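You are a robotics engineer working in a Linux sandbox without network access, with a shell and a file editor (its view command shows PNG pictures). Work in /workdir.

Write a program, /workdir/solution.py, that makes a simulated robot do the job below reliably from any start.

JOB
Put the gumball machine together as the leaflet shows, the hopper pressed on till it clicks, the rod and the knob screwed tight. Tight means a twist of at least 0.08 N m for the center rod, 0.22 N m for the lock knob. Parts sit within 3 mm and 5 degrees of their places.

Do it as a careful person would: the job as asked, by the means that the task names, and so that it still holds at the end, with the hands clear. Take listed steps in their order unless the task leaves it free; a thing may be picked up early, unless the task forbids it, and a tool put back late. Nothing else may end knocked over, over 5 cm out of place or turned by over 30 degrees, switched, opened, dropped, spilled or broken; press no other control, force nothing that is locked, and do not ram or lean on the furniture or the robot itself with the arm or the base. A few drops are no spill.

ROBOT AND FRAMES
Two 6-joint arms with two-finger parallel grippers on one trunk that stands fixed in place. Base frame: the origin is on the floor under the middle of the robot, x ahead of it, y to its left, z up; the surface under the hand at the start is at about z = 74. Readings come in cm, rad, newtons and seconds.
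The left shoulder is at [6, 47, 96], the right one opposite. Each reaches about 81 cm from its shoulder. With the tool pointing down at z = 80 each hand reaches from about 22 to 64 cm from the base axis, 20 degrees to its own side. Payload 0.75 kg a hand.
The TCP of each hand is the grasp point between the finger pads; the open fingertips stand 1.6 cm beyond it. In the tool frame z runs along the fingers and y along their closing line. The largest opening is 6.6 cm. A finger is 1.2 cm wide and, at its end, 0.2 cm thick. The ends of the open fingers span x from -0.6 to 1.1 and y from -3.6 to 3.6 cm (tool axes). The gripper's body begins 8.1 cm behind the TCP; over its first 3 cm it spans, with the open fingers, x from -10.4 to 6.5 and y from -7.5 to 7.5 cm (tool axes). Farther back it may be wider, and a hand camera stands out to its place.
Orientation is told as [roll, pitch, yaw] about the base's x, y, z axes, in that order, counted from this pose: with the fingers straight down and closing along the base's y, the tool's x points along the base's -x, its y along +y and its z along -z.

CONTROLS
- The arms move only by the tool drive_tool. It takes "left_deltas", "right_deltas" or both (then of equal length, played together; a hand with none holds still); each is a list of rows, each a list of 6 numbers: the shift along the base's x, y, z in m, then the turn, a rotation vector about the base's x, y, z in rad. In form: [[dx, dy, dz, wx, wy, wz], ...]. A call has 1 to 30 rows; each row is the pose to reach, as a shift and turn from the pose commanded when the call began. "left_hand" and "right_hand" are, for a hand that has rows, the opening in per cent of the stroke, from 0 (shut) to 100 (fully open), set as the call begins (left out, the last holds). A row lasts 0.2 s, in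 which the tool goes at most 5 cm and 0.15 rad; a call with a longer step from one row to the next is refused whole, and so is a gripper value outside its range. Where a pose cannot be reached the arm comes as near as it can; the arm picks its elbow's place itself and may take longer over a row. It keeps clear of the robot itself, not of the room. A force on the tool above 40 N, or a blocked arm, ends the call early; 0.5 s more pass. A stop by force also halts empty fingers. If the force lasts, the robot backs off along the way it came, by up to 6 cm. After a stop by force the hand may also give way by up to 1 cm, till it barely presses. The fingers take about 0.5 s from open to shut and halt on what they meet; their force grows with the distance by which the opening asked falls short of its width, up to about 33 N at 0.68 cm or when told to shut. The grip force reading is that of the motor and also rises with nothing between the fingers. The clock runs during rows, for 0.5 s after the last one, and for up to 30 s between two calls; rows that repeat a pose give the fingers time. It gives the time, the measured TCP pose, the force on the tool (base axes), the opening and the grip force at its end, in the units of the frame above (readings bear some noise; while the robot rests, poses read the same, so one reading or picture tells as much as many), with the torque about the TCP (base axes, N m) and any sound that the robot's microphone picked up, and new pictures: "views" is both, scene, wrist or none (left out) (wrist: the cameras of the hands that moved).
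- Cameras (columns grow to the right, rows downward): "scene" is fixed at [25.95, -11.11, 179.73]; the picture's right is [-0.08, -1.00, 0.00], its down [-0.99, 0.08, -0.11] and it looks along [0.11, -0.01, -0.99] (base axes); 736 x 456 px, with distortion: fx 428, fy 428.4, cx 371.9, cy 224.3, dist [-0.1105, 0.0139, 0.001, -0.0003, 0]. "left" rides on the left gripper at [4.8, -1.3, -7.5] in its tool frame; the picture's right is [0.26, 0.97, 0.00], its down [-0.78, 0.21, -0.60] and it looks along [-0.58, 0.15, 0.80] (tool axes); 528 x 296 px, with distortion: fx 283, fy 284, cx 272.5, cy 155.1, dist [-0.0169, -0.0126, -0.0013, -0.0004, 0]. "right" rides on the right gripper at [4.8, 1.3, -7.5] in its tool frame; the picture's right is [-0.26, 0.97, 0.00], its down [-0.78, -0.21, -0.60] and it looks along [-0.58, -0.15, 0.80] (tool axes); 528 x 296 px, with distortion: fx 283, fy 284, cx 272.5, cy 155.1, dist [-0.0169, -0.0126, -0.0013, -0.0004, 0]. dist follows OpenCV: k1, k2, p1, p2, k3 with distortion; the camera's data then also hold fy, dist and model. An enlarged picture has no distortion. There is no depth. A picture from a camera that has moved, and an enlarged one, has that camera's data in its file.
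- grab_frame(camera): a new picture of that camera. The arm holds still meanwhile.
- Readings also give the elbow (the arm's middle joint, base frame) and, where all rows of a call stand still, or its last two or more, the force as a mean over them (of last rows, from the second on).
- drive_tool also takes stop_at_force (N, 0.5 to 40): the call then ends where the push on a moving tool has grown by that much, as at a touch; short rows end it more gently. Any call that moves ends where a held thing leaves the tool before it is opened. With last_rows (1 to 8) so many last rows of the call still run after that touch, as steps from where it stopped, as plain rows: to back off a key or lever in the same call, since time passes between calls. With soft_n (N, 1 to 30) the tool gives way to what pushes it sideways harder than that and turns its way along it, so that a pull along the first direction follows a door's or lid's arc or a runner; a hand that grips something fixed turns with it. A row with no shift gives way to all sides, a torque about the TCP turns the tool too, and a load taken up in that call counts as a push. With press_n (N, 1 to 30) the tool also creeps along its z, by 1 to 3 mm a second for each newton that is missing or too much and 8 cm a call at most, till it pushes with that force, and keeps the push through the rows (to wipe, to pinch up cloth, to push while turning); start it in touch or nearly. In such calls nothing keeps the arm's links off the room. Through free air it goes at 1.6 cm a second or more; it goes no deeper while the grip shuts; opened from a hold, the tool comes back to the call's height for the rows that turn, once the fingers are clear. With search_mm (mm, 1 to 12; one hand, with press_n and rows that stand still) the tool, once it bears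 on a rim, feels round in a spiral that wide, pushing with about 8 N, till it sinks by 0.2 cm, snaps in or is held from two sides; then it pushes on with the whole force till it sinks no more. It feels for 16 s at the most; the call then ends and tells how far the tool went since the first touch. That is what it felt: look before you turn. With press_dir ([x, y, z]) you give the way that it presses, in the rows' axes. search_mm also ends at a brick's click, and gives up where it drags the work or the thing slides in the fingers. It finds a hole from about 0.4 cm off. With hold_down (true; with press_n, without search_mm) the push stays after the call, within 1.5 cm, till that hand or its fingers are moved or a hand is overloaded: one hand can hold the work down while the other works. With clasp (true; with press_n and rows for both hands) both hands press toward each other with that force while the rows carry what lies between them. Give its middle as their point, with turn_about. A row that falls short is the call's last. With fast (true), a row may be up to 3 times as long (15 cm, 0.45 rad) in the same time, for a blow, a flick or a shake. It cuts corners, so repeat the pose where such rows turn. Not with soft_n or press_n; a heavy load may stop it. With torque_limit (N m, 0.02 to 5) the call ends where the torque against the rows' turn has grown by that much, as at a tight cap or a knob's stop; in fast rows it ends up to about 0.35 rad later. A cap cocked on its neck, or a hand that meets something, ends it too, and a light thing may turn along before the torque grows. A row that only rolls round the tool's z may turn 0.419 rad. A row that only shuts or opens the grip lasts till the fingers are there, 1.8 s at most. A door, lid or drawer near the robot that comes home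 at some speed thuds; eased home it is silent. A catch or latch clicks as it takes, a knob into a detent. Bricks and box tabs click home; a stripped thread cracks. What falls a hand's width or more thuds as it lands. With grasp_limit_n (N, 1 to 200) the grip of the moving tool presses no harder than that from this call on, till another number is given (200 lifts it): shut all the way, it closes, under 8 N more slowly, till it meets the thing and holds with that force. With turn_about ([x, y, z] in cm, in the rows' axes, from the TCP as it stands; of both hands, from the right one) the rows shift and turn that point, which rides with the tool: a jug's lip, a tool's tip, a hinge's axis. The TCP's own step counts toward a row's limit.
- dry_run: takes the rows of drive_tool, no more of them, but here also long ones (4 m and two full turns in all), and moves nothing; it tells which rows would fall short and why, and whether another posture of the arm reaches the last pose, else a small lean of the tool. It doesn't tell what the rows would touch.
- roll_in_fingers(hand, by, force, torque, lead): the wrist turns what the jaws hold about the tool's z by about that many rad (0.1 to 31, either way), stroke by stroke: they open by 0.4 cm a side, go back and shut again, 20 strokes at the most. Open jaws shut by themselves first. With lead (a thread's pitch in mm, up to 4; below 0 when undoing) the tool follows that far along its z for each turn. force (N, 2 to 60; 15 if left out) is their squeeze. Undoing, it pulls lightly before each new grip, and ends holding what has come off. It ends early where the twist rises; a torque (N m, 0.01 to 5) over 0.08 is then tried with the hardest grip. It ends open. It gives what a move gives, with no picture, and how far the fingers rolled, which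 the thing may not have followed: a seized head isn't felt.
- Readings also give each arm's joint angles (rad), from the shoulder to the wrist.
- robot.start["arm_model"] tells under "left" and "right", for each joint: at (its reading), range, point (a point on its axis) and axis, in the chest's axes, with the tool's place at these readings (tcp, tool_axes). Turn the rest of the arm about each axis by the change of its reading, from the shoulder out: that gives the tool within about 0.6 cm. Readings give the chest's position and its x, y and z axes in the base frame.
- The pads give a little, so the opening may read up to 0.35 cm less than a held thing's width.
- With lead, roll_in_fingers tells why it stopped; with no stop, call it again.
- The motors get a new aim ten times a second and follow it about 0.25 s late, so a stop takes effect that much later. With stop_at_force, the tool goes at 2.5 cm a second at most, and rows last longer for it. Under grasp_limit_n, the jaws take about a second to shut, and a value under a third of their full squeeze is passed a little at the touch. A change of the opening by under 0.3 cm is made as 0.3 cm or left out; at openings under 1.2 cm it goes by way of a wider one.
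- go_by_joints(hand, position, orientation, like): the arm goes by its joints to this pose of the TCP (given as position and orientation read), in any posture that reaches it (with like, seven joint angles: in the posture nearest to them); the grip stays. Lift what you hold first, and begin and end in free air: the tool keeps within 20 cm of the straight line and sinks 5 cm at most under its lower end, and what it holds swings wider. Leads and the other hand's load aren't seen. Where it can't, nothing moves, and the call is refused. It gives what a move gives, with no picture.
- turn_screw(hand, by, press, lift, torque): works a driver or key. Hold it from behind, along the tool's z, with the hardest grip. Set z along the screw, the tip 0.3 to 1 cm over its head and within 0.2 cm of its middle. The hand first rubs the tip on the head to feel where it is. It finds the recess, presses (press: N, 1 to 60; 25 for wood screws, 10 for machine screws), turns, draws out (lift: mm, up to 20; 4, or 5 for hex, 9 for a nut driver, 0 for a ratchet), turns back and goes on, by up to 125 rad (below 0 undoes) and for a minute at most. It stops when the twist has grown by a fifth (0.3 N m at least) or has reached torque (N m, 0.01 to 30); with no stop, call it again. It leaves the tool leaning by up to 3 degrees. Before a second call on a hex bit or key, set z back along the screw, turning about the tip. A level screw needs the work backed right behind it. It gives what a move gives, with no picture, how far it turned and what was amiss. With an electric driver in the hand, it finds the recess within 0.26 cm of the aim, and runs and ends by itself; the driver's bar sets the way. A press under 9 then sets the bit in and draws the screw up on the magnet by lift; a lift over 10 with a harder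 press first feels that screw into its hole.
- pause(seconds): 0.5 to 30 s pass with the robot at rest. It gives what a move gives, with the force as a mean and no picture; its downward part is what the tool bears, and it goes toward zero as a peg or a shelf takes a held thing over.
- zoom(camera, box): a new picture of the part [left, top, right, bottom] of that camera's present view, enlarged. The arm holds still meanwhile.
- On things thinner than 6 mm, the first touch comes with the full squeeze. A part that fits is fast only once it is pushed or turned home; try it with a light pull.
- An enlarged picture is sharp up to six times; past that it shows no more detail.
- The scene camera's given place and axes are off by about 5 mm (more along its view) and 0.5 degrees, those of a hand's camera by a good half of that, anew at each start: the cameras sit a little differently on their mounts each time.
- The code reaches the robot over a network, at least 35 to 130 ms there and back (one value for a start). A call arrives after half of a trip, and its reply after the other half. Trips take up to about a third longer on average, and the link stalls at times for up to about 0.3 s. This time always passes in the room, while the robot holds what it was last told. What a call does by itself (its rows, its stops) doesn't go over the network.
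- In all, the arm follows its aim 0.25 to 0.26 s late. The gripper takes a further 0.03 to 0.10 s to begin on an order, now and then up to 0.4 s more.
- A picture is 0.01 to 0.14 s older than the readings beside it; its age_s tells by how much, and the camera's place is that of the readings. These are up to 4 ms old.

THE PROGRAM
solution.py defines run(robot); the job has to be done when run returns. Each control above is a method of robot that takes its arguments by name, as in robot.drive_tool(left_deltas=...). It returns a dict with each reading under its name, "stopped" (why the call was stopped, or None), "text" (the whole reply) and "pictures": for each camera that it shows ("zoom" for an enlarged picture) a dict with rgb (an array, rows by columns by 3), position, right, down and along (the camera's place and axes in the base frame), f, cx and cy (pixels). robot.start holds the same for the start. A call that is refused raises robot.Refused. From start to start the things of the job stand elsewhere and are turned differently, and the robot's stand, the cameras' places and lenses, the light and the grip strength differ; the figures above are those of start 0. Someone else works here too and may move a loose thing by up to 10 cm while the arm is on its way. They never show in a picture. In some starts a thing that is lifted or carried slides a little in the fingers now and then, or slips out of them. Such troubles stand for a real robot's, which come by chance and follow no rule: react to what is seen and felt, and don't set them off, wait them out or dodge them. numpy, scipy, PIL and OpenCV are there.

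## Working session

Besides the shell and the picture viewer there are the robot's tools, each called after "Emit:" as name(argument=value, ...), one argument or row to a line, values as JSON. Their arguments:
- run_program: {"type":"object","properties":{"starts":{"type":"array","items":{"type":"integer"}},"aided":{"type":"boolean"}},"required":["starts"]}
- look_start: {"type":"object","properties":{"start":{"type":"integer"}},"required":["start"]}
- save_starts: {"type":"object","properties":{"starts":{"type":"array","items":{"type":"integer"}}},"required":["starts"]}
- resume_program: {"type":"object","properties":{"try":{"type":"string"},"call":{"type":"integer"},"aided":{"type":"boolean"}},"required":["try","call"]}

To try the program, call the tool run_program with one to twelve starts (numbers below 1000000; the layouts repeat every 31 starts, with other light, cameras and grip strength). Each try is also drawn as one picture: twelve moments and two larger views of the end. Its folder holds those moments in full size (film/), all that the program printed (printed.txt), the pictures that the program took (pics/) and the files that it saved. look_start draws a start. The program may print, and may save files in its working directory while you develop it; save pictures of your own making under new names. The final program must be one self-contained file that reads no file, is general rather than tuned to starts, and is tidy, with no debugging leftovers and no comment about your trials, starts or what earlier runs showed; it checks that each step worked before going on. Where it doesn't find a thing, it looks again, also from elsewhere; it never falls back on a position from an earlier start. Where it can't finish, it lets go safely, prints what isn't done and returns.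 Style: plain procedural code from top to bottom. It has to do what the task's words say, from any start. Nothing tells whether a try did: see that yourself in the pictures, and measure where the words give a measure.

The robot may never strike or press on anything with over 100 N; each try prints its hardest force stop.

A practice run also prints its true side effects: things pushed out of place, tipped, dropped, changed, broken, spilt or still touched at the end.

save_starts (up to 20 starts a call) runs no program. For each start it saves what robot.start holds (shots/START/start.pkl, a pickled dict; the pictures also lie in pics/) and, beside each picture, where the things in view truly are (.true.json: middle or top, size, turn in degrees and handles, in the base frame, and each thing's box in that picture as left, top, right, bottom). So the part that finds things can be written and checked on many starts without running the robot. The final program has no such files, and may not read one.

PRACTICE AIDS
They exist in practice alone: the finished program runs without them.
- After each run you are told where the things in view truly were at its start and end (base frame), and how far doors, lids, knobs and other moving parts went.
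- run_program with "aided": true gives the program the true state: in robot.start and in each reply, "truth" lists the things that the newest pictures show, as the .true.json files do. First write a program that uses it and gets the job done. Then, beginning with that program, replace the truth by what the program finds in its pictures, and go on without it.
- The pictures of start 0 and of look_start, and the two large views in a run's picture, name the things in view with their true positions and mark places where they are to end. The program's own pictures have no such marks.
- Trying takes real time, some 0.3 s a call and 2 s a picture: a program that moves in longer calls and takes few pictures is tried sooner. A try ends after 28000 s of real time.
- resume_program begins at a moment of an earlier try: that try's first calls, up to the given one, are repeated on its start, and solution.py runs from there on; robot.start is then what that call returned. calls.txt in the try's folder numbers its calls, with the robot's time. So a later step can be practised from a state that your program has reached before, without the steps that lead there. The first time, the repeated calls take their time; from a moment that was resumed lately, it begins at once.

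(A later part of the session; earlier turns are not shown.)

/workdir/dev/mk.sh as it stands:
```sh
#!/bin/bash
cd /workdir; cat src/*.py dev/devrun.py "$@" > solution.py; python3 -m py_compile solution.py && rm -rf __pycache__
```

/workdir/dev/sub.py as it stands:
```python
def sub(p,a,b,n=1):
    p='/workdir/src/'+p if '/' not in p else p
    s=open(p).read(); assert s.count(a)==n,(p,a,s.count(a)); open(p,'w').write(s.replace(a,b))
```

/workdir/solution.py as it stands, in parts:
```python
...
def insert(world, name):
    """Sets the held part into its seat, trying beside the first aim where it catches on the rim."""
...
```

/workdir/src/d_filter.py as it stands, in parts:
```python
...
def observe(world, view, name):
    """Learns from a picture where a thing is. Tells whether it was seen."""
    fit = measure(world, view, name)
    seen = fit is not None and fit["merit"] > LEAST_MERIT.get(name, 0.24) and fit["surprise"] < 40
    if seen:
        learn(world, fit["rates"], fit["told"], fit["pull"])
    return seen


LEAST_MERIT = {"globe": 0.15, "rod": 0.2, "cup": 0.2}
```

```bash
cd /workdir; cat src/g_*.py src/h_*.py src/i_*.py; cat dev/devrun.py dev/xlib4.py dev/xfull.py
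```

```text
# ---------------------------------------------------------------- fitting the parts

# For each part, in the leaflet's order: what it goes on, its place in the base's frame, in how many turns it fits
# there, and how far it slides in. For a screwed part the place is where it stands on the start of its thread.
SEATS = {"cup": ("base", (0, 0.73, 4.19), 2, 0.55), "mechanism": ("base", (0, -4.91, 4.48), 1, 4.5),
         "hopper": ("base", (0, 0, 8.5), 2, 0.55), "wheel": ("hopper", (0, 0, 9.6), 6, 3.9),
         "plate": ("wheel", (0, 0, 10.5), 3, 1.6), "rod": ("hopper", (0, 0, 12.9), 12, 0.6),
         "globe": ("hopper", (0, 0, 9.6), 12, 1.85), "ring": ("hopper", (0, 0, 18.5), 12, 0.75),
         "lid": ("rod", (0, 0, 19.1), 12, 4.2), "knob": ("rod", (0, 0, 22.75), 12, 0.55)}
ROD_TOP = 23.3
LOWER_PARTS = ("cup", "mechanism", "hopper")
UPPER_PARTS = ("globe", "ring", "lid", "knob")


def seat_pose(world, name):
    """Where a part belongs. One that slides over another is centred on that one."""
    place, host = placed(world, "base") @ world["seats"][name], placed(world, SEATS[name][0])
    if SEATS[name][0] != "base":
        place[:3, 3] = apply(host, UP * (inverse(host) @ place)[2, 3])
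    return place


def off_seat(world, name):
    return difference(placed(world, name), seat_pose(world, name))


def watch_pose(world, target, best_lean=0.45, ray=(-0.62, 0.08, 0.78)):
    """A pose of the left hand, clear of the right one, whose camera sees this point from the side along the ray."""
    things, points = obstacles(world), hand_points(FULL_OPENING)
    other = arm_points("right", placed(world, "right"), carried_points(world, "right"))
    choices = [(abs(wrap(yaw + np.pi / 2)) + distance / 12 + 1.5 * abs(lean - best_lean), yaw, lean, distance)
               for yaw in heading("left", target) + np.linspace(-0.9, 0.9, 13) for lean in np.arange(0.15, 0.8, 0.15)
               for distance in (30, 33, 36, 40, 45) if lean > best_lean - 0.31]
    for _, yaw, lean, distance in sorted(choices):
        rot = turn([0, 0, yaw]) @ turn([0, -lean, 0]) @ DOWN
        tool = pose(target - rot @ (world["mount"]["left"][:3, 3] + distance * np.array(ray)), rot)
        spots = arm_points("left", tool, points)
        if in_reach("left", tool, SPAN - 1) and clearance(world, things, spots) > 3 and np.linalg.norm(spots[:, None] - other, axis=2).min() > 8:
            return tool
    raise Trouble("the left hand has no place from which to watch")


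def watch(world, camera, name, points):
    """Measures a part and the machine in a picture enlarged on these points. Gives the names of those that were seen."""
    view, names = snap(world, camera, points), machine(world)[::-1]
    if world["held"].get("right") != name:
        return [other for other in dict.fromkeys([name] + names) if observe(world, view, other)]
    if camera == "right":
        return [name] * observe_held(world, "right", view) + [other for other in names if observe(world, view, other)]
    return [other for other in names[::-1] if observe(world, view, other)] + [name] * observe_held(world, "right", view)


def watch_seat(world, name):
    """Has both hands' cameras measure a part where it meets its seat. Tells whether either saw it."""
    radius = 0.75 * max(BODIES[name][:3]) + 1.8
    points = placed(world, name)[:3, 3] + np.mgrid[-radius:radius:2j, -radius:radius:2j, -3:3:2j].reshape(3, -1).T
    return name in watch(world, "right", name, points) + watch(world, "left", name, points)


def square_up_hopper(world):
    """The plug under the hopper is oblong. Holds the hopper up for the left hand's camera to see which way that lies."""
    grip = inverse(world["local"]["hopper"])
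    place = pose([30, -10, 111], yaw=1.0 - yaw_of(grip @ pose(rot=DOWN)))
    travel(world, "right", place @ grip)
    travel(world, "left", watch_pose(world, place[:3, 3], 0.95, (-0.83, 0.1, 0.55)), width=FULL_OPENING)
    view = snap(world, "left", outline(world, "hopper", 2.0))
    observe_held(world, "right", view)
    view["pose"], place = placed(world, "left eye"), placed(world, "hopper")
    fits = [fit_pose(view, HOPPER_PLUG, place @ pose(yaw=yaw), np.diag([3e-3] * 3 + [1e-5] * 3), [(MESHES["hopper"], place)])
            for yaw in (0, np.pi / 2)]
    print("   plug", [fit and round(fit["merit"], 2) for fit in fits], tr("hopper"), round(np.degrees(yaw_of(place))))  # DBG
    if not all(fits):
        raise Trouble("the hopper's plug doesn't show")
    if fits[1]["merit"] > fits[0]["merit"]:
        set_frame(world, "hopper", "right", world["local"]["hopper"] @ pose(yaw=np.pi / 2), np.zeros(6))
        loosen_grip(world, "right", 1.0)
    park(world, "left")
    world["seats"]["hopper"] = plan_fitting(world, "hopper", [(0, "right", inverse(world["local"]["hopper"]))])[2]
    if world["seats"]["hopper"] is None:
        raise Trouble("the hopper can't be turned to fit")


def nudge(world, shift, angle=0.0, wait=0, **options):
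    """Shifts the right hand's aim and turns it about its own axis, leaving the lead on each joint as it is."""
    first = world["aim"]["right"]
    last = joints_for("right", pose(shift) @ forward("right", first)[0]) + [0, 0, 0, 0, 0, angle]
    return drive(world, "right", [first] * wait + [last] * 3, **options)


def bring_over(world, name):
    """Carries the held part over the machine and has both hands' cameras measure it there."""
    entry = SEATS[name][3]
    top = max(placed(world, other)[2, 3] + BODIES[other][3] for other in machine(world))
    travel(world, "right", tool_for(world, "right", raised(seat_pose(world, name), max(entry + 2, top + 1.2 - seat_pose(world, name)[2, 3]))))
    travel(world, "left", watch_pose(world, seat_pose(world, name)[:3, 3] + UP * entry), width=FULL_OPENING)
    loosen_grip(world, "right", 1.0)
    loosen(world, "base", [0.2, 0.2, 0, 0, 0, 0.02])
    points = np.vstack([outline(world, other, 0.7) for other in machine(world) + [name]])
    seen = watch(world, "right", name, points) + watch(world, "left", name, points)
    report(world, "over", name)  # DBG
    if "base" not in seen:
        raise Trouble("the base isn't where it was")


def line_up(world, name, offset):
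    """Holds the part just over the mouth of its seat, as exactly as the cameras can tell."""
    goal = lambda gap: tool_for(world, "right", pose(offset + UP * (SEATS[name][3] + gap)) @ seat_pose(world, name))
    glide(world, "right", [goal(1.0)], pace=1.5)
    for attempt in range(6):
        settle(world, "right", goal(0.4), world["local"][name][:3, 3], 0.05)
        loosen_grip(world, "right", 0.15)
        watch_seat(world, name)
        report(world, "lined", name)  # DBG
        miss = off_seat(world, name)
        if length(miss[:2] - offset[:2]) < 0.06 + 0.01 * attempt and length(miss[3:]) < 0.025 + 0.003 * attempt:
            return


def lower(world, name):
    """Lowers the part in short steps until it bears on something. Tells whether it has gone into its seat."""
    start, sent, lag, entry = world["read"]["right"][2, 3], 0.0, 0.0, SEATS[name][3]
    guided = lambda: entry > 3 and off_seat(world, name)[2] < entry - 1.9
    step, enough = (0.2, 0.33) if name in THREADS else (0.35, 0.55)
    while lag < (0.9 if guided() and off_seat(world, name)[2] > 0.3 else enough) and off_seat(world, name)[2] > -0.6:
        nudge(world, -step * UP)
        sent += step
        lag = sent - start + world["read"]["right"][2, 3]
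        print("    low", round(sent, 2), round(lag, 2), (off_seat(world, name)[:3] * 10).round(1), world["reply"]["right_mean force"])  # DBG
    nudge(world, UP * max(lag - 0.15, 0))
    loosen_grip(world, "right", 0.5)
    watch_seat(world, name)
    report(world, "lowered", name)  # DBG
    return sits(world, name) or guided()


def sits(world, name):
    miss = off_seat(world, name)
    return length(miss[:2]) < 0.3 and miss[2] < max(0.3, min(0.3 * SEATS[name][3], 0.45)) and length(miss[3:5]) < 0.07


def latched(world):
    """The hopper's catch snaps when it takes and pops when it lets go."""
    return world["heard"].rfind("snap") > world["heard"].rfind("pop")


def press_home(world, name):
    """Takes the topmost part by its middle and pushes straight down until the hopper clicks."""
    straddle(world, name)
    set_fingers(world, "right", 0, 5, grasp_limit_n=200)
    aside = off_seat(world, "hopper")[:3] * [1, 1, 0]
    if length(aside) > 0.15:
        nudge(world, -aside)
    way, first = -UP - 0.16 * turn([0, 0, world["aim"]["right"][0]])[:, 0], world["aim"]["right"]
    for _ in range(10):
        if latched(world) or nudge(world, 0.5 * way)["stopped"]:
            break
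        print("    press", world["reply"]["right_ft_force"], tr("hopper"))  # DBG
    drive(world, "right", [first] * 3)
    set_fingers(world, "right", GRIPS[name][1] + 1.3)
    if not latched(world):
        raise Trouble("the hopper doesn't click")
    pin(world, "hopper", SEATS["hopper"][1][2])


def insert(world, name):
    """Sets the held part into its seat, trying beside the first aim where it catches on the rim."""
    if name == "hopper":
        square_up_hopper(world)
    bring_over(world, name)
    for x, y in ((0, 0), (0, 0), (0.12, 0), (-0.12, 0), (0, 0.12), (0, -0.12)):
        line_up(world, name, np.array([x, y, 0]))
        if lower(world, name):
            let_go(world, "right", SEATS[name][0], [0.05, 0.05, 0.1, 0.015, 0.015, 0.015])
            return
    raise Trouble(f"the {name} doesn't go into its place")


def inspect(world, name):
    """Tells whether a part that the fingers have left sits in its place. It may have slid there by itself."""
    view = snap(world, "left", np.vstack([outline(world, name, 1.0), apply(seat_pose(world, name), MESHES[name]["points"])]))
    left_at, stuck = world["local"][name], measure(world, view, name)
    world["local"][name] = inverse(placed(world, SEATS[name][0])) @ seat_pose(world, name)
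    home = measure(world, view, name)
    if stuck and (not home or stuck["merit"] > home["merit"] + 0.02):
        world["local"][name] = left_at
    seen = watch_seat(world, name)
    report(world, "inspected", name)  # DBG
    return seen and sits(world, name)


def revisit(world, name):
    """Brings the empty hands back to a part that was left on the machine. Tells whether it sits in its place."""
    place = seat_pose(world, name)
    top = max(placed(world, other)[2, 3] + BODIES[other][3] for other in machine(world))
    travel(world, "right", pose([*place[:2, 3], top + 3.5], turn([0, 0, 0.4]) @ DOWN), width=FULL_OPENING)
    travel(world, "left", watch_pose(world, place[:3, 3]), width=FULL_OPENING)
    loosen(world, "base", [0.2, 0.2, 0, 0, 0, 0.03])
    loosen(world, name, [0.1, 0.1, 0.2, 0.02, 0.02, 0.05])
    if "hopper" in machine(world) and not latched(world):
        loosen(world, "hopper", [0.3, 0.3, 0.05, 0.01, 0.01, 0.03])
    for camera in HANDS:
        watch(world, camera, "base", np.vstack([outline(world, other, 0.7) for other in machine(world)]))
    return inspect(world, name)


def pin(world, name, height):
    """Notes that a part is now fast at this height in the base."""
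    host = placed(world, SEATS[name][0])
    local = inverse(host) @ placed(world, "base") @ pose(UP * height, yaw=yaw_of(inverse(placed(world, "base")) @ placed(world, name)))
    set_frame(world, name, SEATS[name][0], pose(local[:3, 3] * UP, yaw=yaw_of(local)), [0.03, 0.03, 0.05, 0.003, 0.003, 0.02])


# ---------------------------------------------------------------- screwing

# For each screwed part: the twist (N m) beyond which it counts as tight, and its height then.
THREADS = {"rod": (0.13, 12.3), "knob": (0.26, 22.2)}
PITCH = 0.1
STROKE = np.pi / 3
FREE_STROKES = 31


def roll(world, angle, wait=0, push=0.0, **options):
    """Turns the right hand about its own axis. It follows the thread down and gives way to what pushes it."""
    axes = turn([0, 0, world["aim"]["right"][0]])
    force = (world["reply"].get("right_mean force") or np.zeros(3)) @ axes - push * UP
    give = axes @ ((force - np.clip(force, -1, 1)) * [0.012, 0.06, 0.03])
    reply = nudge(world, give - UP * PITCH * angle / (2 * np.pi), angle, wait, **options)
    if reply["stopped"] or not latched(world):
        raise Trouble("the hand was stopped while it turned" if reply["stopped"] else "the hopper has come loose")
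    return reply["right_moment"][2]


def roll_back(world, name, angle):
    nudge(world, np.zeros(3), -angle, 2, width=GRIPS[name][1] + 1.3, fast=True)


def straddle(world, name):
    """Sets the open fingers, upright, on both sides of a part that stands in its place, square to two flats."""
    flats, place = GRIP_STEPS.get(name, 12), placed(world, name)
    tools = [pose(place[:3, 3], yaw=yaw_of(place) + 2 * np.pi * k / flats) @ pose([0.1, 0, GRIPS[name][0] + TIP[2]], DOWN) for k in range(flats)]
    tool = min(tools, key=lambda tool: abs(joints_for("right", tool)[5] + STROKE / 2))
    set_fingers(world, "right", open_width(name, tool), 2)
    glide(world, "right", [raised(tool, 0.3)], pace=1.0)
    watch_seat(world, name)
    settle(world, "right", pose(placed(world, name)[:3, 3] - place[:3, 3]) @ tool, TIP * [0, 0, 1], 0.06, 8, 0.7)
    world["way"]["right"] = np.zeros(6)
    drive(world, "right", [joints_for("right", world["read"]["right"]) + world["bias"]["right"]] * 2)


def run_down(world, name):
    """Runs a part down the free length of its thread with a light grip, noting the twist that reads as none."""
    twists = world["idle twists"]
    while len(twists) < FREE_STROKES and (len(twists) < 6 or np.mean(twists[-2:]) < np.median(twists) + 0.08):
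        twists.append(roll(world, STROKE, 3, width=0, grasp_limit_n=14))
        print("   ", len(twists), twists[-1], world["reply"]["right_mean force"], opening(world, "right"), tr(name))  # DBG
        roll_back(world, name, STROKE)
    return np.median(twists)


def tighten(world, name, idle):
    """Turns on in small steps, and with the hardest grip once the twist rises, until it has clearly passed the mark."""
    seated, excess, turned = False, 0.0, 0.0
    while turned < 4 * np.pi:
        set_fingers(world, "right", 0, 3, grasp_limit_n=200 if seated else 14)
        stroke, most = 0.0, STROKE / 2 if seated and name == "knob" else STROKE
        while stroke < most - 0.01:
            step = min(STROKE / 12 if seated else STROKE / 3, most - stroke)
            twist_now = roll(world, step, push=6.0 * seated, **({"grasp_limit_n": 200, "width": 0} if seated else {})) - idle
            if twist_now > 0.03:
                twist_now = (twist_now + call(world, "pause", seconds=0.5)["right_moment"][2] - idle) / 2
            stroke, turned = stroke + step, turned + step * (3 if seated else 1)
            seated, excess = seated or twist_now > 0.05, excess + max(twist_now - THREADS[name][0], 0)
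            print("   ", round(np.degrees(stroke)), round(twist_now, 3), world["reply"]["right_mean force"], opening(world, "right"), tr(name), tr("base"))  # DBG
            if excess > 0.2:
                roll_back(world, name, 0)
                return
        roll_back(world, name, stroke)
    raise Trouble(f"the {name} doesn't get tight")


def screw_down(world, name):
    fix_aim(world, "right")
    straddle(world, name)
    idle = run_down(world, name)
    mark(world, name + "_run")  # DBG
    tighten(world, name, idle)
    pin(world, name, THREADS[name][1])


# ---------------------------------------------------------------- the job

def install(world, name):
    """Does one step of the leaflet, or what is left of it."""
    centred = name in ("hopper", *THREADS)
    if name in loose(world) or not revisit(world, name):
        prepare(world, name)
        fetch(world, name)
        world["idle twists"] = []
        mark(world, name + "_held")  # DBG
        insert(world, name)
        mark(world, name + "_in")  # DBG
        if not centred:
            draw_back(world, name)
        if not inspect(world, name):
            raise Trouble(f"the {name} doesn't sit in its place")
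    if centred:
        if not latched(world):
            press_home(world, name)
        if name in THREADS:
            screw_down(world, name)
        draw_back(world, name)
        if not latched(world):
            raise Trouble("the hopper has come loose")


def draw_back(world, name):
    glide(world, "right", [raised(placed(world, "right"), BODIES[name][3] - GRIPS[name][0] + 1.5)], pace=1.0)


def clear_hands(world):
    """Sets down what a hand still holds and takes the hands up and away."""
    for hand in HANDS:
        name = world["held"].get(hand)
        if name:
            glide(world, hand, [raised(placed(world, hand), 1 + SEATS[name][3])], pace=1.0)
            put_down(world, hand, world["taken from"])
        elif opening(world, hand) < FULL_OPENING - 1:
            set_fingers(world, hand, opening(world, hand) + 0.8, grasp_limit_n=200)
        park(world, hand)


def assemble(world, todo):
    mishaps = 0
    while todo:
        try:
            mark(world, todo[0])  # DBG
            clear_hands(world)
            review(world)
            install(world, todo[0])
            todo.pop(0)
            mishaps = 0
        except Trouble as trouble:
            mishaps += 1
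            if mishaps > 4:
                raise
            print(f"{todo[0]}: {trouble}; trying again")


def run(robot):
    world, todo = new_world(robot), list(SEATS)
    try:
        survey(world)
        assemble(world, todo)
        print("The gumball machine is put together.")
    except (Trouble, robot.Refused) as trouble:
        print(f"Stopped: {trouble}. Not done: {', '.join(todo)}.")
    clear_hands(world)

# ---- dev harness
import pickle,traceback,time
LOG=[]; OBS=[]; TRUTH={}
import builtins
DBG=open('dbg.txt','w')
def print(*a,**k):
    builtins.print(*a,file=DBG,flush=True)
def say(*a):
    print(*a); builtins.print(*a)
np.set_printoptions(precision=2,suppress=True,linewidth=200)
class Proxy:
    def __init__(s,r): s.r=r; s.start=r.start; s.Refused=r.Refused; s.note(r.start)
    def note(s,rep):
        t=rep.get('truth')
        if t:
            for x in (t if isinstance(t,list) else t['things']):
                n=x['name'].split()[-1]
                if n in MESHES and 'foot_top_z' in x: TRUTH[n]=x
    def __getattr__(s,n):
        def f(**kw):
            rep=getattr(s.r,n)(**kw); s.note(rep); LOG.append((n,kw,{k:v for k,v in rep.items() if k not in('pictures',)}))
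            extra=[l for l in rep['text'].split('\n') if not l.startswith(('stops so far','left','right','chest','clock','truth','picture','zoom','1','2','3','4','5','6')) and l.strip()]
            if n not in('zoom','grab_frame') and (extra or rep['stopped']): print('   #%d %s: %s'%(len(LOG),n,' | '.join(extra)[:420]))
            return rep
        return f
_measure=measure
def measure(world,view,name):
    before=placed(world,name); f=_measure(world,view,name)
    OBS.append(dict(call=len(LOG),name=name,view=dict({k:v for k,v in view.items() if k not in('image','looks','rgb')},jpg=view.setdefault('_j',None) if view.get('_j') is not None else view.update(_j=cv2.imencode('.jpg',view['rgb'],[1,95])[1]) or view['_j']),before=before,fit=f,
        frames={n:placed(world,n) for n in world['local']},parent=dict(world['parent']),width={h:opening(world,h) for h in HANDS},doubt=None if f is None else f['rates']@world['doubt']@f['rates'].T))
    if VERBOSE: print('   obs%d #%d %s %s'%(len(OBS)-1,len(LOG),view['camera'],name),'none' if f is None else 'n%d m%.2f s%.0f %s'%(f['count'],f['merit'],f['surprise'],(f['step']*[10,10,10,57,57,57]).round(1)))
    return f
VERBOSE=True
def from_truth(world):
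    for n,x in TRUTH.items():
        set_frame(world,n,'table',pose([x['centre'][0],x['centre'][1],x['foot_top_z'][0]-74],yaw=np.radians(x['yaw']-90*(n=='rod'))),[.3,.3,0,0,0,.03])
    x=TRUTH['rod']; set_frame(world,'stand','table',pose([x['centre'][0],x['centre'][1],0]),[.3,.3,0,0,0,.03])
    world['back']=x['centre'][0]+11
def tell(world,*names):
    for n in names:
        x=TRUTH[n]; T=placed(world,n); c=apply(T,[0,0,BODIES[n][3]/2])
        print('   TRUE',n,x['centre'],x['yaw'],'tilt',x['tilt'],x['foot_top_z'],'| est',c.round(2),round(np.degrees(yaw_of(T)),1),'tilt',round(np.degrees(tilt_of(T)),1))
real_run=run
def run(robot):
    t0=time.process_time()
    try: main(Proxy(robot))
    except Exception: say(traceback.format_exc()[-700:])
    finally: pickle.dump(dict(log=LOG,obs=OBS),open('log.pkl','wb')); print('cpu',round(time.process_time()-t0),'calls',len(LOG))
def checkpoint(world,tag):
    w={k:v for k,v in world.items() if k not in('robot',)}
    w['reply']={k:v for k,v in w['reply'].items() if k!='pictures'}; w['lens']={c:{k:v for k,v in l.items() if k!='rgb'} for c,l in w['lens'].items()}
    pickle.dump((w,TRUTH,CALL0[0]+len(LOG)),open('cp_%s.pkl'%tag,'wb')); print('CHECKPOINT',tag,CALL0[0]+len(LOG))
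CALL0=[0]
def restore(robot,path):
    w,t,n=pickle.load(open(path,'rb')); w['robot']=robot; w.setdefault('heard',''); TRUTH.update(t); CALL0[0]=n
    return w
def rel(world,name,seat):
    return (difference(inverse(placed(world,'base'))@placed(world,name),seat)*[10,10,10,57,57,57]).round(1)
def true_rel(name):
    if name not in TRUTH or 'base' not in TRUTH: return ''
    b,x=TRUTH['base'],TRUTH[name]; d=turn([0,0,-np.radians(b['yaw'])])@(np.array(x['centre'])-b['centre'])
    return 'true rel %s foot %.1f yaw %.0f tilt %d base %s %s'%(d[:2].round(2),x['foot_top_z'][0]-74,wrap(x['yaw']-b['yaw'],360),x['tilt'],b['centre'][:2],b['yaw'])
def true_rel(name):
    if name not in TRUTH or 'base' not in TRUTH: return ''
    b,x=TRUTH['base'],TRUTH[name]; d=turn([0,0,-np.radians(b['yaw'])])@(np.array(x['centre'])-b['centre'])
    return 'true rel %s foot %.1f yaw %.0f tilt %d base %s %s'%(d[:2].round(2),x['foot_top_z'][0]-74,wrap(x['yaw']-b['yaw'],360),x['tilt'],b['centre'][:2],b['yaw'])
def tr(n): x=TRUTH.get(n); return x and (x['centre'],x['yaw'])
def true_w(name):
    if name not in TRUTH or 'base' not in TRUTH: return ''
    x=TRUTH[name]; b=TRUTH['base']; d=np.array(x['centre'])-b['centre']
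    return 'TRUE %s foot %.1f yaw %.0f tilt %d'%(d[:2].round(1),x['foot_top_z'][0]-74,x['yaw']-b['yaw'],x['tilt'])
def report(world,tag,name):
    print('  ',tag,name,(off_seat(world,name)*[10,10,10,57,57,57]).round(1),true_w(name),'w',opening(world,'right'))
MARKS={}
def mark(world,tag):
    MARKS[tag]=MARKS.get(tag,0)+1
    print('T',world['reply']['clock'],end=' '); checkpoint(world,tag+('' if MARKS[tag]==1 else str(MARKS[tag])))
def main(robot): real_run(robot)
```

```bash
cd /workdir; dev/mk.sh dev/xlib4.py dev/xfull.py; ls -la solution.py; du -sh runs; df -h /workdir | tail -1; ls runs | tail -5
```

```text
-rw-r--r-- 1 agent agent 96691 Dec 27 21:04 solution.py
1.7G	runs
/dev/vda        252G  3.5G   78G   5% /
040_start8
041_start20
041_start8
042_start20
043_start20
```

Emit:
run_program(
  starts=[0,1,2,3,4,5,8,20],
  aided=true,
)

```text
start 0: the program ran to its end; ended at 78 s after 56 calls; force stops 0; side effects: gum cash is still touched; picture: runs/044_start0/film.png
truly, at the start (base frame, cm): machine base middle [41.5, -11.5, 78.5], turned 14.0 degrees; coin cup middle [33.0, 3.4, 75.9], turned -93.0 degrees; coin mechanism middle [35.0, 12.0, 76.2], turned 121.0 degrees; candy wheel middle [63.9, 2.9, 75.2], turned 34.0 degrees; brush plate middle [46.6, 14.6, 74.8], turned 11.0 degrees; globe middle [55.3, -43.5, 78.8], turned -126.0 degrees; sealing ring middle [36.9, -27.3, 74.6], turned 117.0 degrees; machine lid middle [37.5, -41.4, 75.5], turned 103.0 degrees; hopper middle [46.8, 4.0, 76.5], turned -90.0 degrees; center rod middle [58.3, -27.5, 79.9], turned 90.0 degrees; lock knob middle [65.8, -11.8, 75.0], turned 93.0 degrees
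truly, at the end (base frame, cm): machine base middle [41.5, -11.5, 78.5], turned 14.0 degrees; coin cup middle [41.6, -10.6, 86.5], turned 14.0 degrees; coin mechanism middle [35.0, 12.0, 76.2], turned 121.0 degrees; candy wheel middle [63.9, 2.9, 75.2], turned 34.0 degrees; brush plate middle [46.6, 14.6, 74.8], turned 11.0 degrees; globe middle [55.3, -43.5, 78.8], turned -126.0 degrees; sealing ring middle [36.9, -27.3, 74.6], turned 117.0 degrees; machine lid middle [37.5, -41.4, 75.5], turned 103.0 degrees; hopper middle [46.8, 4.0, 76.5], turned -90.0 degrees; center rod middle [58.3, -27.5, 79.9], turned 90.0 degrees; lock knob middle [65.8, -11.8, 75.0], turned 93.0 degrees; green tray middle [51.6, 44.5, 75.4], turned -90.0 degrees; price flag middle [68.8, 39.0, 78.8], turned -90.0 degrees; gumball machine leaflet middle [81.1, -13.7, 87.3], turned -93.0 degrees; price flag middle [68.8, 50.0, 78.8], turned -90.0 degrees
install(world, todo[0])
    ~~~~~~~^^^^^^^^^^^^^^^^
  File "solution.py", line 1762, in install
    insert(world, name)
    ~~~~~~^^^^^^^^^^^^^
  File "solution.py", line 1631, in insert
    bring_over(world, name)
    ~~~~~~~~~~^^^^^^^^^^^^^
  File "solution.py", line 1561, in bring_over
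    seen = watch(world, "right", name, points) + watch(world, "left", name, points)
           ~~~~~^^^^^^^^^^^^^^^^^^^^^^^^^^^^^^
  File "solution.py", line 1511, in watch
    return [name] * observe_held(world, "right", view) + [other for other in names if observe(world, view, other)]
           ~~~~~~~^~~~~~~~~~~~~~~~~~~~~~~~~~~~~~~~~~~~
TypeError: can't multiply sequence by non-int of type 'numpy.bool'

start 1: the program ran to its end; ended at 172 s after 101 calls; force stops 0; side effects: gum cash is still touched; picture: runs/044_start1/film.png
truly, at the start (base frame, cm): machine base middle [56.2, -16.9, 78.5], turned 109.0 degrees; coin cup middle [32.3, 1.8, 75.9], turned 124.0 degrees; coin mechanism middle [34.1, 13.3, 76.2], turned -155.0 degrees; candy wheel middle [40.1, -15.4, 75.2], turned -57.0 degrees; brush plate middle [50.2, 15.3, 74.8], turned -168.0 degrees; globe middle [60.4, -40.7, 78.8], turned 96.0 degrees; sealing ring middle [43.5, -33.8, 74.6], turned -118.0 degrees; machine lid middle [34.2, -47.6, 75.5], turned -90.0 degrees; hopper middle [47.2, 3.1, 76.5], turned -12.0 degrees; center rod middle [58.3, -27.5, 79.9], turned 90.0 degrees; lock knob middle [57.1, 5.1, 75.0], turned 159.0 degrees; green lead middle [36.0, -66.5, 74.3]; green plug middle [46.7, -71.7, 74.6], turned -90.0 degrees; blue plug middle [46.8, -78.3, 74.6], turned -90.0 degrees; green plug middle [46.7, -61.3, 74.6], turned -90.0 degrees; green tray middle [51.6, 44.5, 75.4], turned -90.0 degrees
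truly, at the end (base frame, cm): machine base middle [44.5, -17.5, 78.5], turned 107.0 degrees; coin cup middle [43.8, -17.7, 86.5], turned 107.0 degrees; coin mechanism middle [34.1, 13.3, 76.2], turned -155.0 degrees; candy wheel middle [32.2, -33.2, 75.2], turned 161.0 degrees; brush plate middle [50.2, 15.3, 74.8], turned -168.0 degrees; globe middle [60.4, -40.7, 78.8], turned 96.0 degrees; sealing ring middle [43.5, -33.8, 74.6], turned -118.0 degrees; machine lid middle [34.2, -47.6, 75.5], turned -90.0 degrees; hopper middle [47.2, 3.1, 76.5], turned -12.0 degrees; center rod middle [58.3, -27.5, 79.9], turned 90.0 degrees; lock knob middle [57.1, 5.1, 75.0], turned 159.0 degrees; gumball machine leaflet middle [81.6, -11.6, 87.3], turned -94.0 degrees; green tray middle [51.6, 44.5, 75.4], turned -90.0 degrees; price flag middle [68.8, 39.0, 78.8], turned -90.0 degrees
install(world, todo[0])
    ~~~~~~~^^^^^^^^^^^^^^^^
  File "solution.py", line 1762, in install
    insert(world, name)
    ~~~~~~^^^^^^^^^^^^^
  File "solution.py", line 1631, in insert
    bring_over(world, name)
    ~~~~~~~~~~^^^^^^^^^^^^^
  File "solution.py", line 1561, in bring_over
    seen = watch(world, "right", name, points) + watch(world, "left", name, points)
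           ~~~~~^^^^^^^^^^^^^^^^^^^^^^^^^^^^^^
  File "solution.py", line 1511, in watch
    return [name] * observe_held(world, "right", view) + [other for other in names if observe(world, view, other)]
           ~~~~~~~^~~~~~~~~~~~~~~~~~~~~~~~~~~~~~~~~~~~
TypeError: can't multiply sequence by non-int of type 'numpy.bool'

start 2: the program ran to its end; ended at 117 s after 70 calls; force stops 0; side effects: gum cash is still touched; picture: runs/044_start2/film.png
truly, at the start (base frame, cm): machine base middle [54.3, -14.5, 78.5], turned -90.0 degrees; coin cup middle [44.9, -1.1, 75.9], turned 34.0 degrees; coin mechanism middle [31.5, 14.3, 76.2], turned 171.0 degrees; candy wheel middle [33.2, -12.0, 75.2], turned 154.0 degrees; brush plate middle [60.6, 4.9, 74.8], turned -38.0 degrees; globe middle [52.4, -46.1, 78.8], turned -19.0 degrees; sealing ring middle [40.2, -28.4, 74.6], turned 140.0 degrees; machine lid middle [37.9, -42.8, 75.5], turned 179.0 degrees; hopper middle [42.9, 12.7, 76.5], turned -172.0 degrees; center rod middle [58.3, -27.5, 79.9], turned 90.0 degrees; lock knob middle [67.0, -19.0, 75.0], turned 130.0 degrees
truly, at the end (base frame, cm): machine base middle [46.9, -15.8, 78.5], turned -93.0 degrees; coin cup middle [47.7, -15.8, 85.9], turned 87.0 degrees; coin mechanism middle [31.5, 14.3, 76.2], turned 171.0 degrees; candy wheel middle [33.2, -12.0, 75.2], turned 154.0 degrees; brush plate middle [60.6, 4.9, 74.8], turned -38.0 degrees; globe middle [52.4, -46.1, 78.8], turned -19.0 degrees; sealing ring middle [40.2, -28.4, 74.6], turned 140.0 degrees; machine lid middle [37.9, -42.8, 75.5], turned 179.0 degrees; hopper middle [42.9, 12.7, 76.5], turned -172.0 degrees; center rod middle [58.3, -27.5, 79.9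], turned 90.0 degrees; lock knob middle [67.0, -19.0, 75.0], turned 130.0 degrees; gumball machine leaflet middle [81.1, -13.0, 87.3], turned -89.0 degrees; green tray middle [51.6, 44.5, 75.4], turned -90.0 degrees; price flag middle [68.8, 39.0, 78.8], turned -90.0 degrees
install(world, todo[0])
    ~~~~~~~^^^^^^^^^^^^^^^^
  File "solution.py", line 1762, in install
    insert(world, name)
    ~~~~~~^^^^^^^^^^^^^
  File "solution.py", line 1631, in insert
    bring_over(world, name)
    ~~~~~~~~~~^^^^^^^^^^^^^
  File "solution.py", line 1561, in bring_over
    seen = watch(world, "right", name, points) + watch(world, "left", name, points)
           ~~~~~^^^^^^^^^^^^^^^^^^^^^^^^^^^^^^
  File "solution.py", line 1511, in watch
    return [name] * observe_held(world, "right", view) + [other for other in names if observe(world, view, other)]
           ~~~~~~~^~~~~~~~~~~~~~~~~~~~~~~~~~~~~~~~~~~~
TypeError: can't multiply sequence by non-int of type 'numpy.bool'

start 3: the program ran to its end; ended at 123 s after 77 calls; force stops 0; side effects: gum cash is still touched; picture: runs/044_start3/film.png
truly, at the start (base frame, cm): machine base middle [48.0, -11.3, 78.5], turned 25.0 degrees; coin cup middle [32.9, -10.2, 75.9], turned 50.0 degrees; coin mechanism middle [31.7, 3.6, 76.2], turned -15.0 degrees; candy wheel middle [63.4, -1.6, 75.2], turned 83.0 degrees; brush plate middle [60.6, 12.7, 74.8], turned 21.0 degrees; globe middle [57.6, -39.5, 78.8], turned 2.0 degrees; sealing ring middle [35.2, -28.7, 74.6], turned 126.0 degrees; machine lid middle [42.7, -45.9, 75.5], turned -1.0 degrees; hopper middle [46.8, 5.9, 76.5], turned 70.0 degrees; center rod middle [58.3, -27.5, 79.9], turned 90.0 degrees; lock knob middle [63.6, -17.0, 75.0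], turned -56.0 degrees
truly, at the end (base frame, cm): machine base middle [46.0, -23.6, 78.5], turned 28.0 degrees; coin cup middle [45.5, -23.0, 86.3], turned -152.0 degrees; coin mechanism middle [31.7, 3.6, 76.2], turned -15.0 degrees; candy wheel middle [63.4, -1.6, 75.2], turned 83.0 degrees; brush plate middle [60.6, 12.7, 74.8], turned 21.0 degrees; globe middle [57.6, -39.5, 78.8], turned 2.0 degrees; sealing ring middle [35.2, -28.7, 74.6], turned 126.0 degrees; machine lid middle [42.7, -45.9, 75.5], turned -1.0 degrees; hopper middle [46.8, 5.9, 76.5], turned 70.0 degrees; center rod middle [58.3, -27.5, 79.9], turned 90.0 degrees; lock knob middle [63.6, -17.0, 75.0], turned -56.0 degrees; gumball machine leaflet middle [80.8, -9.6, 87.3], turned -96.0 degrees; green plug middle [46.8, -61.3, 74.6], turned -90.0 degrees
install(world, todo[0])
    ~~~~~~~^^^^^^^^^^^^^^^^
  File "solution.py", line 1762, in install
    insert(world, name)
    ~~~~~~^^^^^^^^^^^^^
  File "solution.py", line 1631, in insert
    bring_over(world, name)
    ~~~~~~~~~~^^^^^^^^^^^^^
  File "solution.py", line 1561, in bring_over
    seen = watch(world, "right", name, points) + watch(world, "left", name, points)
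           ~~~~~^^^^^^^^^^^^^^^^^^^^^^^^^^^^^^
  File "solution.py", line 1511, in watch
    return [name] * observe_held(world, "right", view) + [other for other in names if observe(world, view, other)]
           ~~~~~~~^~~~~~~~~~~~~~~~~~~~~~~~~~~~~~~~~~~~
TypeError: can't multiply sequence by non-int of type 'numpy.bool'

start 4: the program ran to its end; ended at 156 s after 95 calls; force stops 0; side effects: gum cash is still touched; picture: runs/044_start4/film.png
truly, at the start (base frame, cm): machine base middle [40.1, -6.5, 78.5], turned -90.0 degrees; coin cup middle [43.9, 18.6, 75.9], turned -11.0 degrees; coin mechanism middle [35.8, 22.6, 76.2], turned 83.0 degrees; candy wheel middle [60.9, 24.3, 75.2], turned 15.0 degrees; brush plate middle [57.2, -2.0, 74.8], turned -161.0 degrees; globe middle [58.2, -36.3, 78.8], turned -154.0 degrees; sealing ring middle [27.2, -18.0, 74.6], turned -87.0 degrees; machine lid middle [34.6, -36.1, 75.5], turned -19.0 degrees; hopper middle [32.6, 10.6, 76.5], turned 112.0 degrees; center rod middle [53.3, -17.5, 79.9], turned 90.0 degrees; lock knob middle [44.2, 7.7, 75.0], turned -59.0 degrees; gumball machine leaflet middle [77.7, -6.7, 87.3], turned -90.0 degrees
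truly, at the end (base frame, cm): machine base middle [39.7, -12.5, 78.5], turned -89.0 degrees; coin cup middle [40.2, -12.3, 86.2], turned -89.0 degrees; coin mechanism middle [35.8, 22.6, 76.2], turned 83.0 degrees; candy wheel middle [60.9, 24.3, 75.2], turned 15.0 degrees; brush plate middle [57.2, -2.0, 74.8], turned -161.0 degrees; globe middle [58.2, -36.3, 78.8], turned -154.0 degrees; sealing ring middle [27.2, -18.0, 74.6], turned -87.0 degrees; machine lid middle [34.6, -36.1, 75.5], turned -19.0 degrees; hopper middle [32.6, 10.6, 76.5], turned 112.0 degrees; center rod middle [53.3, -17.5, 79.9], turned 90.0 degrees; lock knob middle [44.2, 7.7, 75.0], turned -59.0 degrees; gumball machine leaflet middle [77.7, -6.7, 87.3], turned -90.0 degrees; green plug middle [41.8, -51.3, 74.6], turned -90.0 degrees
install(world, todo[0])
    ~~~~~~~^^^^^^^^^^^^^^^^
  File "solution.py", line 1762, in install
    insert(world, name)
    ~~~~~~^^^^^^^^^^^^^
  File "solution.py", line 1631, in insert
    bring_over(world, name)
    ~~~~~~~~~~^^^^^^^^^^^^^
  File "solution.py", line 1561, in bring_over
    seen = watch(world, "right", name, points) + watch(world, "left", name, points)
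           ~~~~~^^^^^^^^^^^^^^^^^^^^^^^^^^^^^^
  File "solution.py", line 1511, in watch
    return [name] * observe_held(world, "right", view) + [other for other in names if observe(world, view, other)]
           ~~~~~~~^~~~~~~~~~~~~~~~~~~~~~~~~~~~~~~~~~~~
TypeError: can't multiply sequence by non-int of type 'numpy.bool'

start 5: the program ran to its end; ended at 285 s after 162 calls; force stops 0; side effects: gum cash is still touched; picture: runs/044_start5/film.png
truly, at the start (base frame, cm): machine base middle [44.3, 11.4, 78.5], turned 168.0 degrees; coin cup middle [31.2, 12.5, 75.9], turned 19.0 degrees; coin mechanism middle [31.0, 23.3, 76.2], turned -103.0 degrees; candy wheel middle [63.2, 2.2, 75.2], turned 122.0 degrees; brush plate middle [66.4, 26.6, 74.8], turned -68.0 degrees; globe middle [48.7, -18.8, 78.8], turned -72.0 degrees; sealing ring middle [32.0, -6.8, 74.6], turned 12.0 degrees; machine lid middle [32.9, -24.7, 75.5], turned -75.0 degrees; hopper middle [43.8, 29.7, 76.5], turned 33.0 degrees; center rod middle [58.3, -7.5, 79.9], turned 90.0 degrees; lock knob middle [57.6, 20.1, 75.0], turned -109.0 degrees; green tray middle [51.6, 64.5, 75.4], turned -90.0 degrees
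truly, at the end (base frame, cm): machine base middle [39.0, -12.1, 78.5], turned 170.0 degrees; coin cup middle [38.6, -13.3, 86.3], turned -10.0 degrees; coin mechanism middle [31.0, 23.3, 76.2], turned -103.0 degrees; candy wheel middle [63.2, 2.2, 75.2], turned 122.0 degrees; brush plate middle [66.4, 26.6, 74.8], turned -68.0 degrees; globe middle [58.0, -25.0, 78.8], turned -107.0 degrees; sealing ring middle [57.2, 32.1, 74.6], turned 118.0 degrees; machine lid middle [32.9, -24.7, 75.5], turned -75.0 degrees; hopper middle [43.8, 29.7, 76.5], turned 33.0 degrees; center rod middle [58.3, -7.5, 79.9], turned 90.0 degrees; lock knob middle [57.6, 20.1, 75.0], turned -109.0 degrees; green plug middle [46.7, -41.3, 74.6], turned -90.0 degrees; green lead middle [36.0, -46.5, 74.3]; green plug middle [46.7, -51.7, 74.6], turned -90.0 degrees; gumball machine leaflet middle [82.4, 7.5, 87.3], turned -91.0 degrees
install(world, todo[0])
    ~~~~~~~^^^^^^^^^^^^^^^^
  File "solution.py", line 1762, in install
    insert(world, name)
    ~~~~~~^^^^^^^^^^^^^
  File "solution.py", line 1631, in insert
    bring_over(world, name)
    ~~~~~~~~~~^^^^^^^^^^^^^
  File "solution.py", line 1561, in bring_over
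    seen = watch(world, "right", name, points) + watch(world, "left", name, points)
           ~~~~~^^^^^^^^^^^^^^^^^^^^^^^^^^^^^^
  File "solution.py", line 1511, in watch
    return [name] * observe_held(world, "right", view) + [other for other in names if observe(world, view, other)]
           ~~~~~~~^~~~~~~~~~~~~~~~~~~~~~~~~~~~~~~~~~~~
TypeError: can't multiply sequence by non-int of type 'numpy.bool'

start 8: the program ran to its end; ended at 116 s after 74 calls; force stops 0; side effects: gum cash is still touched; picture: runs/044_start8/film.png
truly, at the start (base frame, cm): machine base middle [46.7, -16.3, 78.5], turned -91.0 degrees; coin cup middle [35.6, -6.9, 75.9], turned -178.0 degrees; coin mechanism middle [29.0, 11.3, 76.2], turned -101.0 degrees; candy wheel middle [63.8, -5.4, 75.2], turned -75.0 degrees; brush plate middle [53.9, 8.7, 74.8], turned 17.0 degrees; globe middle [56.4, -44.5, 78.8], turned 139.0 degrees; sealing ring middle [32.3, -23.5, 74.6], turned -44.0 degrees; machine lid middle [39.2, -41.7, 75.5], turned 56.0 degrees; hopper middle [41.8, 9.2, 76.5], turned 164.0 degrees; center rod middle [58.3, -27.5, 79.9], turned 90.0 degrees; lock knob middle [60.7, -13.8, 75.0], turned -14.0 degrees
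truly, at the end (base frame, cm): machine base middle [44.5, -25.2, 78.5], turned -90.0 degrees; coin cup middle [45.1, -25.2, 86.4], turned 90.0 degrees; coin mechanism middle [29.0, 11.3, 76.2], turned -101.0 degrees; candy wheel middle [63.8, -5.4, 75.2], turned -75.0 degrees; brush plate middle [53.9, 8.7, 74.8], turned 17.0 degrees; globe middle [56.4, -44.5, 78.8], turned 139.0 degrees; sealing ring middle [32.3, -23.5, 74.6], turned -44.0 degrees; machine lid middle [39.2, -41.7, 75.5], turned 56.0 degrees; hopper middle [41.8, 9.2, 76.5], turned 164.0 degrees; center rod middle [58.3, -27.5, 79.9], turned 90.0 degrees; lock knob middle [60.7, -13.8, 75.0], turned -14.0 degrees; gumball machine leaflet middle [80.5, -12.8, 87.3], turned -88.0 degrees; green plug middle [46.7, -61.3, 74.6], turned -90.0 degrees; green lead middle [36.0, -66.5, 74.3]; gumball refill jar middle [82.8, -49.0, 81.5], turned -102.0 degrees
install(world, todo[0])
    ~~~~~~~^^^^^^^^^^^^^^^^
  File "solution.py", line 1762, in install
    insert(world, name)
    ~~~~~~^^^^^^^^^^^^^
  File "solution.py", line 1631, in insert
    bring_over(world, name)
    ~~~~~~~~~~^^^^^^^^^^^^^
  File "solution.py", line 1561, in bring_over
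    seen = watch(world, "right", name, points) + watch(world, "left", name, points)
           ~~~~~^^^^^^^^^^^^^^^^^^^^^^^^^^^^^^
  File "solution.py", line 1511, in watch
    return [name] * observe_held(world, "right", view) + [other for other in names if observe(world, view, other)]
           ~~~~~~~^~~~~~~~~~~~~~~~~~~~~~~~~~~~~~~~~~~~
TypeError: can't multiply sequence by non-int of type 'numpy.bool'

start 20: the program ran to its end; ended at 162 s after 104 calls; force stops 0; side effects: gum cash is still touched; picture: runs/044_start20/film.png
truly, at the start (base frame, cm): machine base middle [41.1, -13.1, 78.5], turned -89.0 degrees; coin cup middle [28.2, -15.3, 75.9], turned 9.0 degrees; coin mechanism middle [31.1, 17.7, 76.2], turned -166.0 degrees; candy wheel middle [50.5, 7.1, 75.2], turned 113.0 degrees; brush plate middle [57.5, 17.8, 74.8], turned 61.0 degrees; globe middle [55.7, -34.3, 78.8], turned -151.0 degrees; sealing ring middle [36.0, -27.5, 74.6], turned -7.0 degrees; machine lid middle [36.8, -41.9, 75.5], turned 64.0 degrees; hopper middle [55.6, -7.9, 76.5], turned -169.0 degrees; center rod middle [53.3, -22.5, 79.9], turned 90.0 degrees; lock knob middle [32.9, 2.7, 75.0], turned 15.0 degrees; gumball machine leaflet middle [76.9, -8.7, 87.3], turned -91.0 degrees
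truly, at the end (base frame, cm): machine base middle [39.1, -14.9, 78.5], turned -91.0 degrees; coin cup middle [39.7, -14.9, 85.4], turned -92.0 degrees; coin mechanism middle [31.1, 17.7, 76.2], turned -166.0 degrees; candy wheel middle [50.5, 7.1, 75.2], turned 113.0 degrees; brush plate middle [57.5, 17.8, 74.8], turned 61.0 degrees; globe middle [55.7, -34.3, 78.8], turned -151.0 degrees; sealing ring middle [36.0, -27.5, 74.6], turned -7.0 degrees; machine lid middle [36.8, -41.9, 75.5], turned 64.0 degrees; hopper middle [55.6, -7.9, 76.5], turned -169.0 degrees; center rod middle [53.3, -22.5, 79.9], turned 90.0 degrees; lock knob middle [32.9, 2.7, 75.0], turned 15.0 degrees; gumball machine leaflet middle [76.9, -8.7, 87.3], turned -91.0 degrees; green plug middle [41.7, -56.3, 74.6], turned -90.0 degrees
install(world, todo[0])
    ~~~~~~~^^^^^^^^^^^^^^^^
  File "solution.py", line 1762, in install
    insert(world, name)
    ~~~~~~^^^^^^^^^^^^^
  File "solution.py", line 1631, in insert
    bring_over(world, name)
    ~~~~~~~~~~^^^^^^^^^^^^^
  File "solution.py", line 1561, in bring_over
    seen = watch(world, "right", name, points) + watch(world, "left", name, points)
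           ~~~~~^^^^^^^^^^^^^^^^^^^^^^^^^^^^^^
  File "solution.py", line 1511, in watch
    return [name] * observe_held(world, "right", view) + [other for other in names if observe(world, view, other)]
           ~~~~~~~^~~~~~~~~~~~~~~~~~~~~~~~~~~~~~~~~~~~
TypeError: can't multiply sequence by non-int of type 'numpy.bool'
```

```bash
cd /workdir; python3 - <<'E'
import sys; sys.path.insert(0,'dev')
from sub import sub
sub('d_filter.py','''    seen = fit is not None and fit["merit"] > LEAST_MERIT.get(name, 0.24) and fit["surprise"] < 40
''','''    seen = bool(fit and fit["merit"] > LEAST_MERIT.get(name, 0.24) and fit["surprise"] < 40)
''')
E
cat dev/sub.py; grep -n "seen = bool" src/d_filter.py; dev/mk.sh dev/xlib4.py dev/xfull.py; python3 -m pyflakes solution.py 2>&1 | head
```

```text
def sub(p,a,b,n=1):
    p='/workdir/src/'+p if '/' not in p else p
    s=open(p).read(); assert s.count(a)==n,(p,a,s.count(a)); open(p,'w').write(s.replace(a,b))
177:    seen = bool(fit and fit["merit"] > LEAST_MERIT.get(name, 0.24) and fit["surprise"] < 40)
python3.13: No module named pyflakes
```

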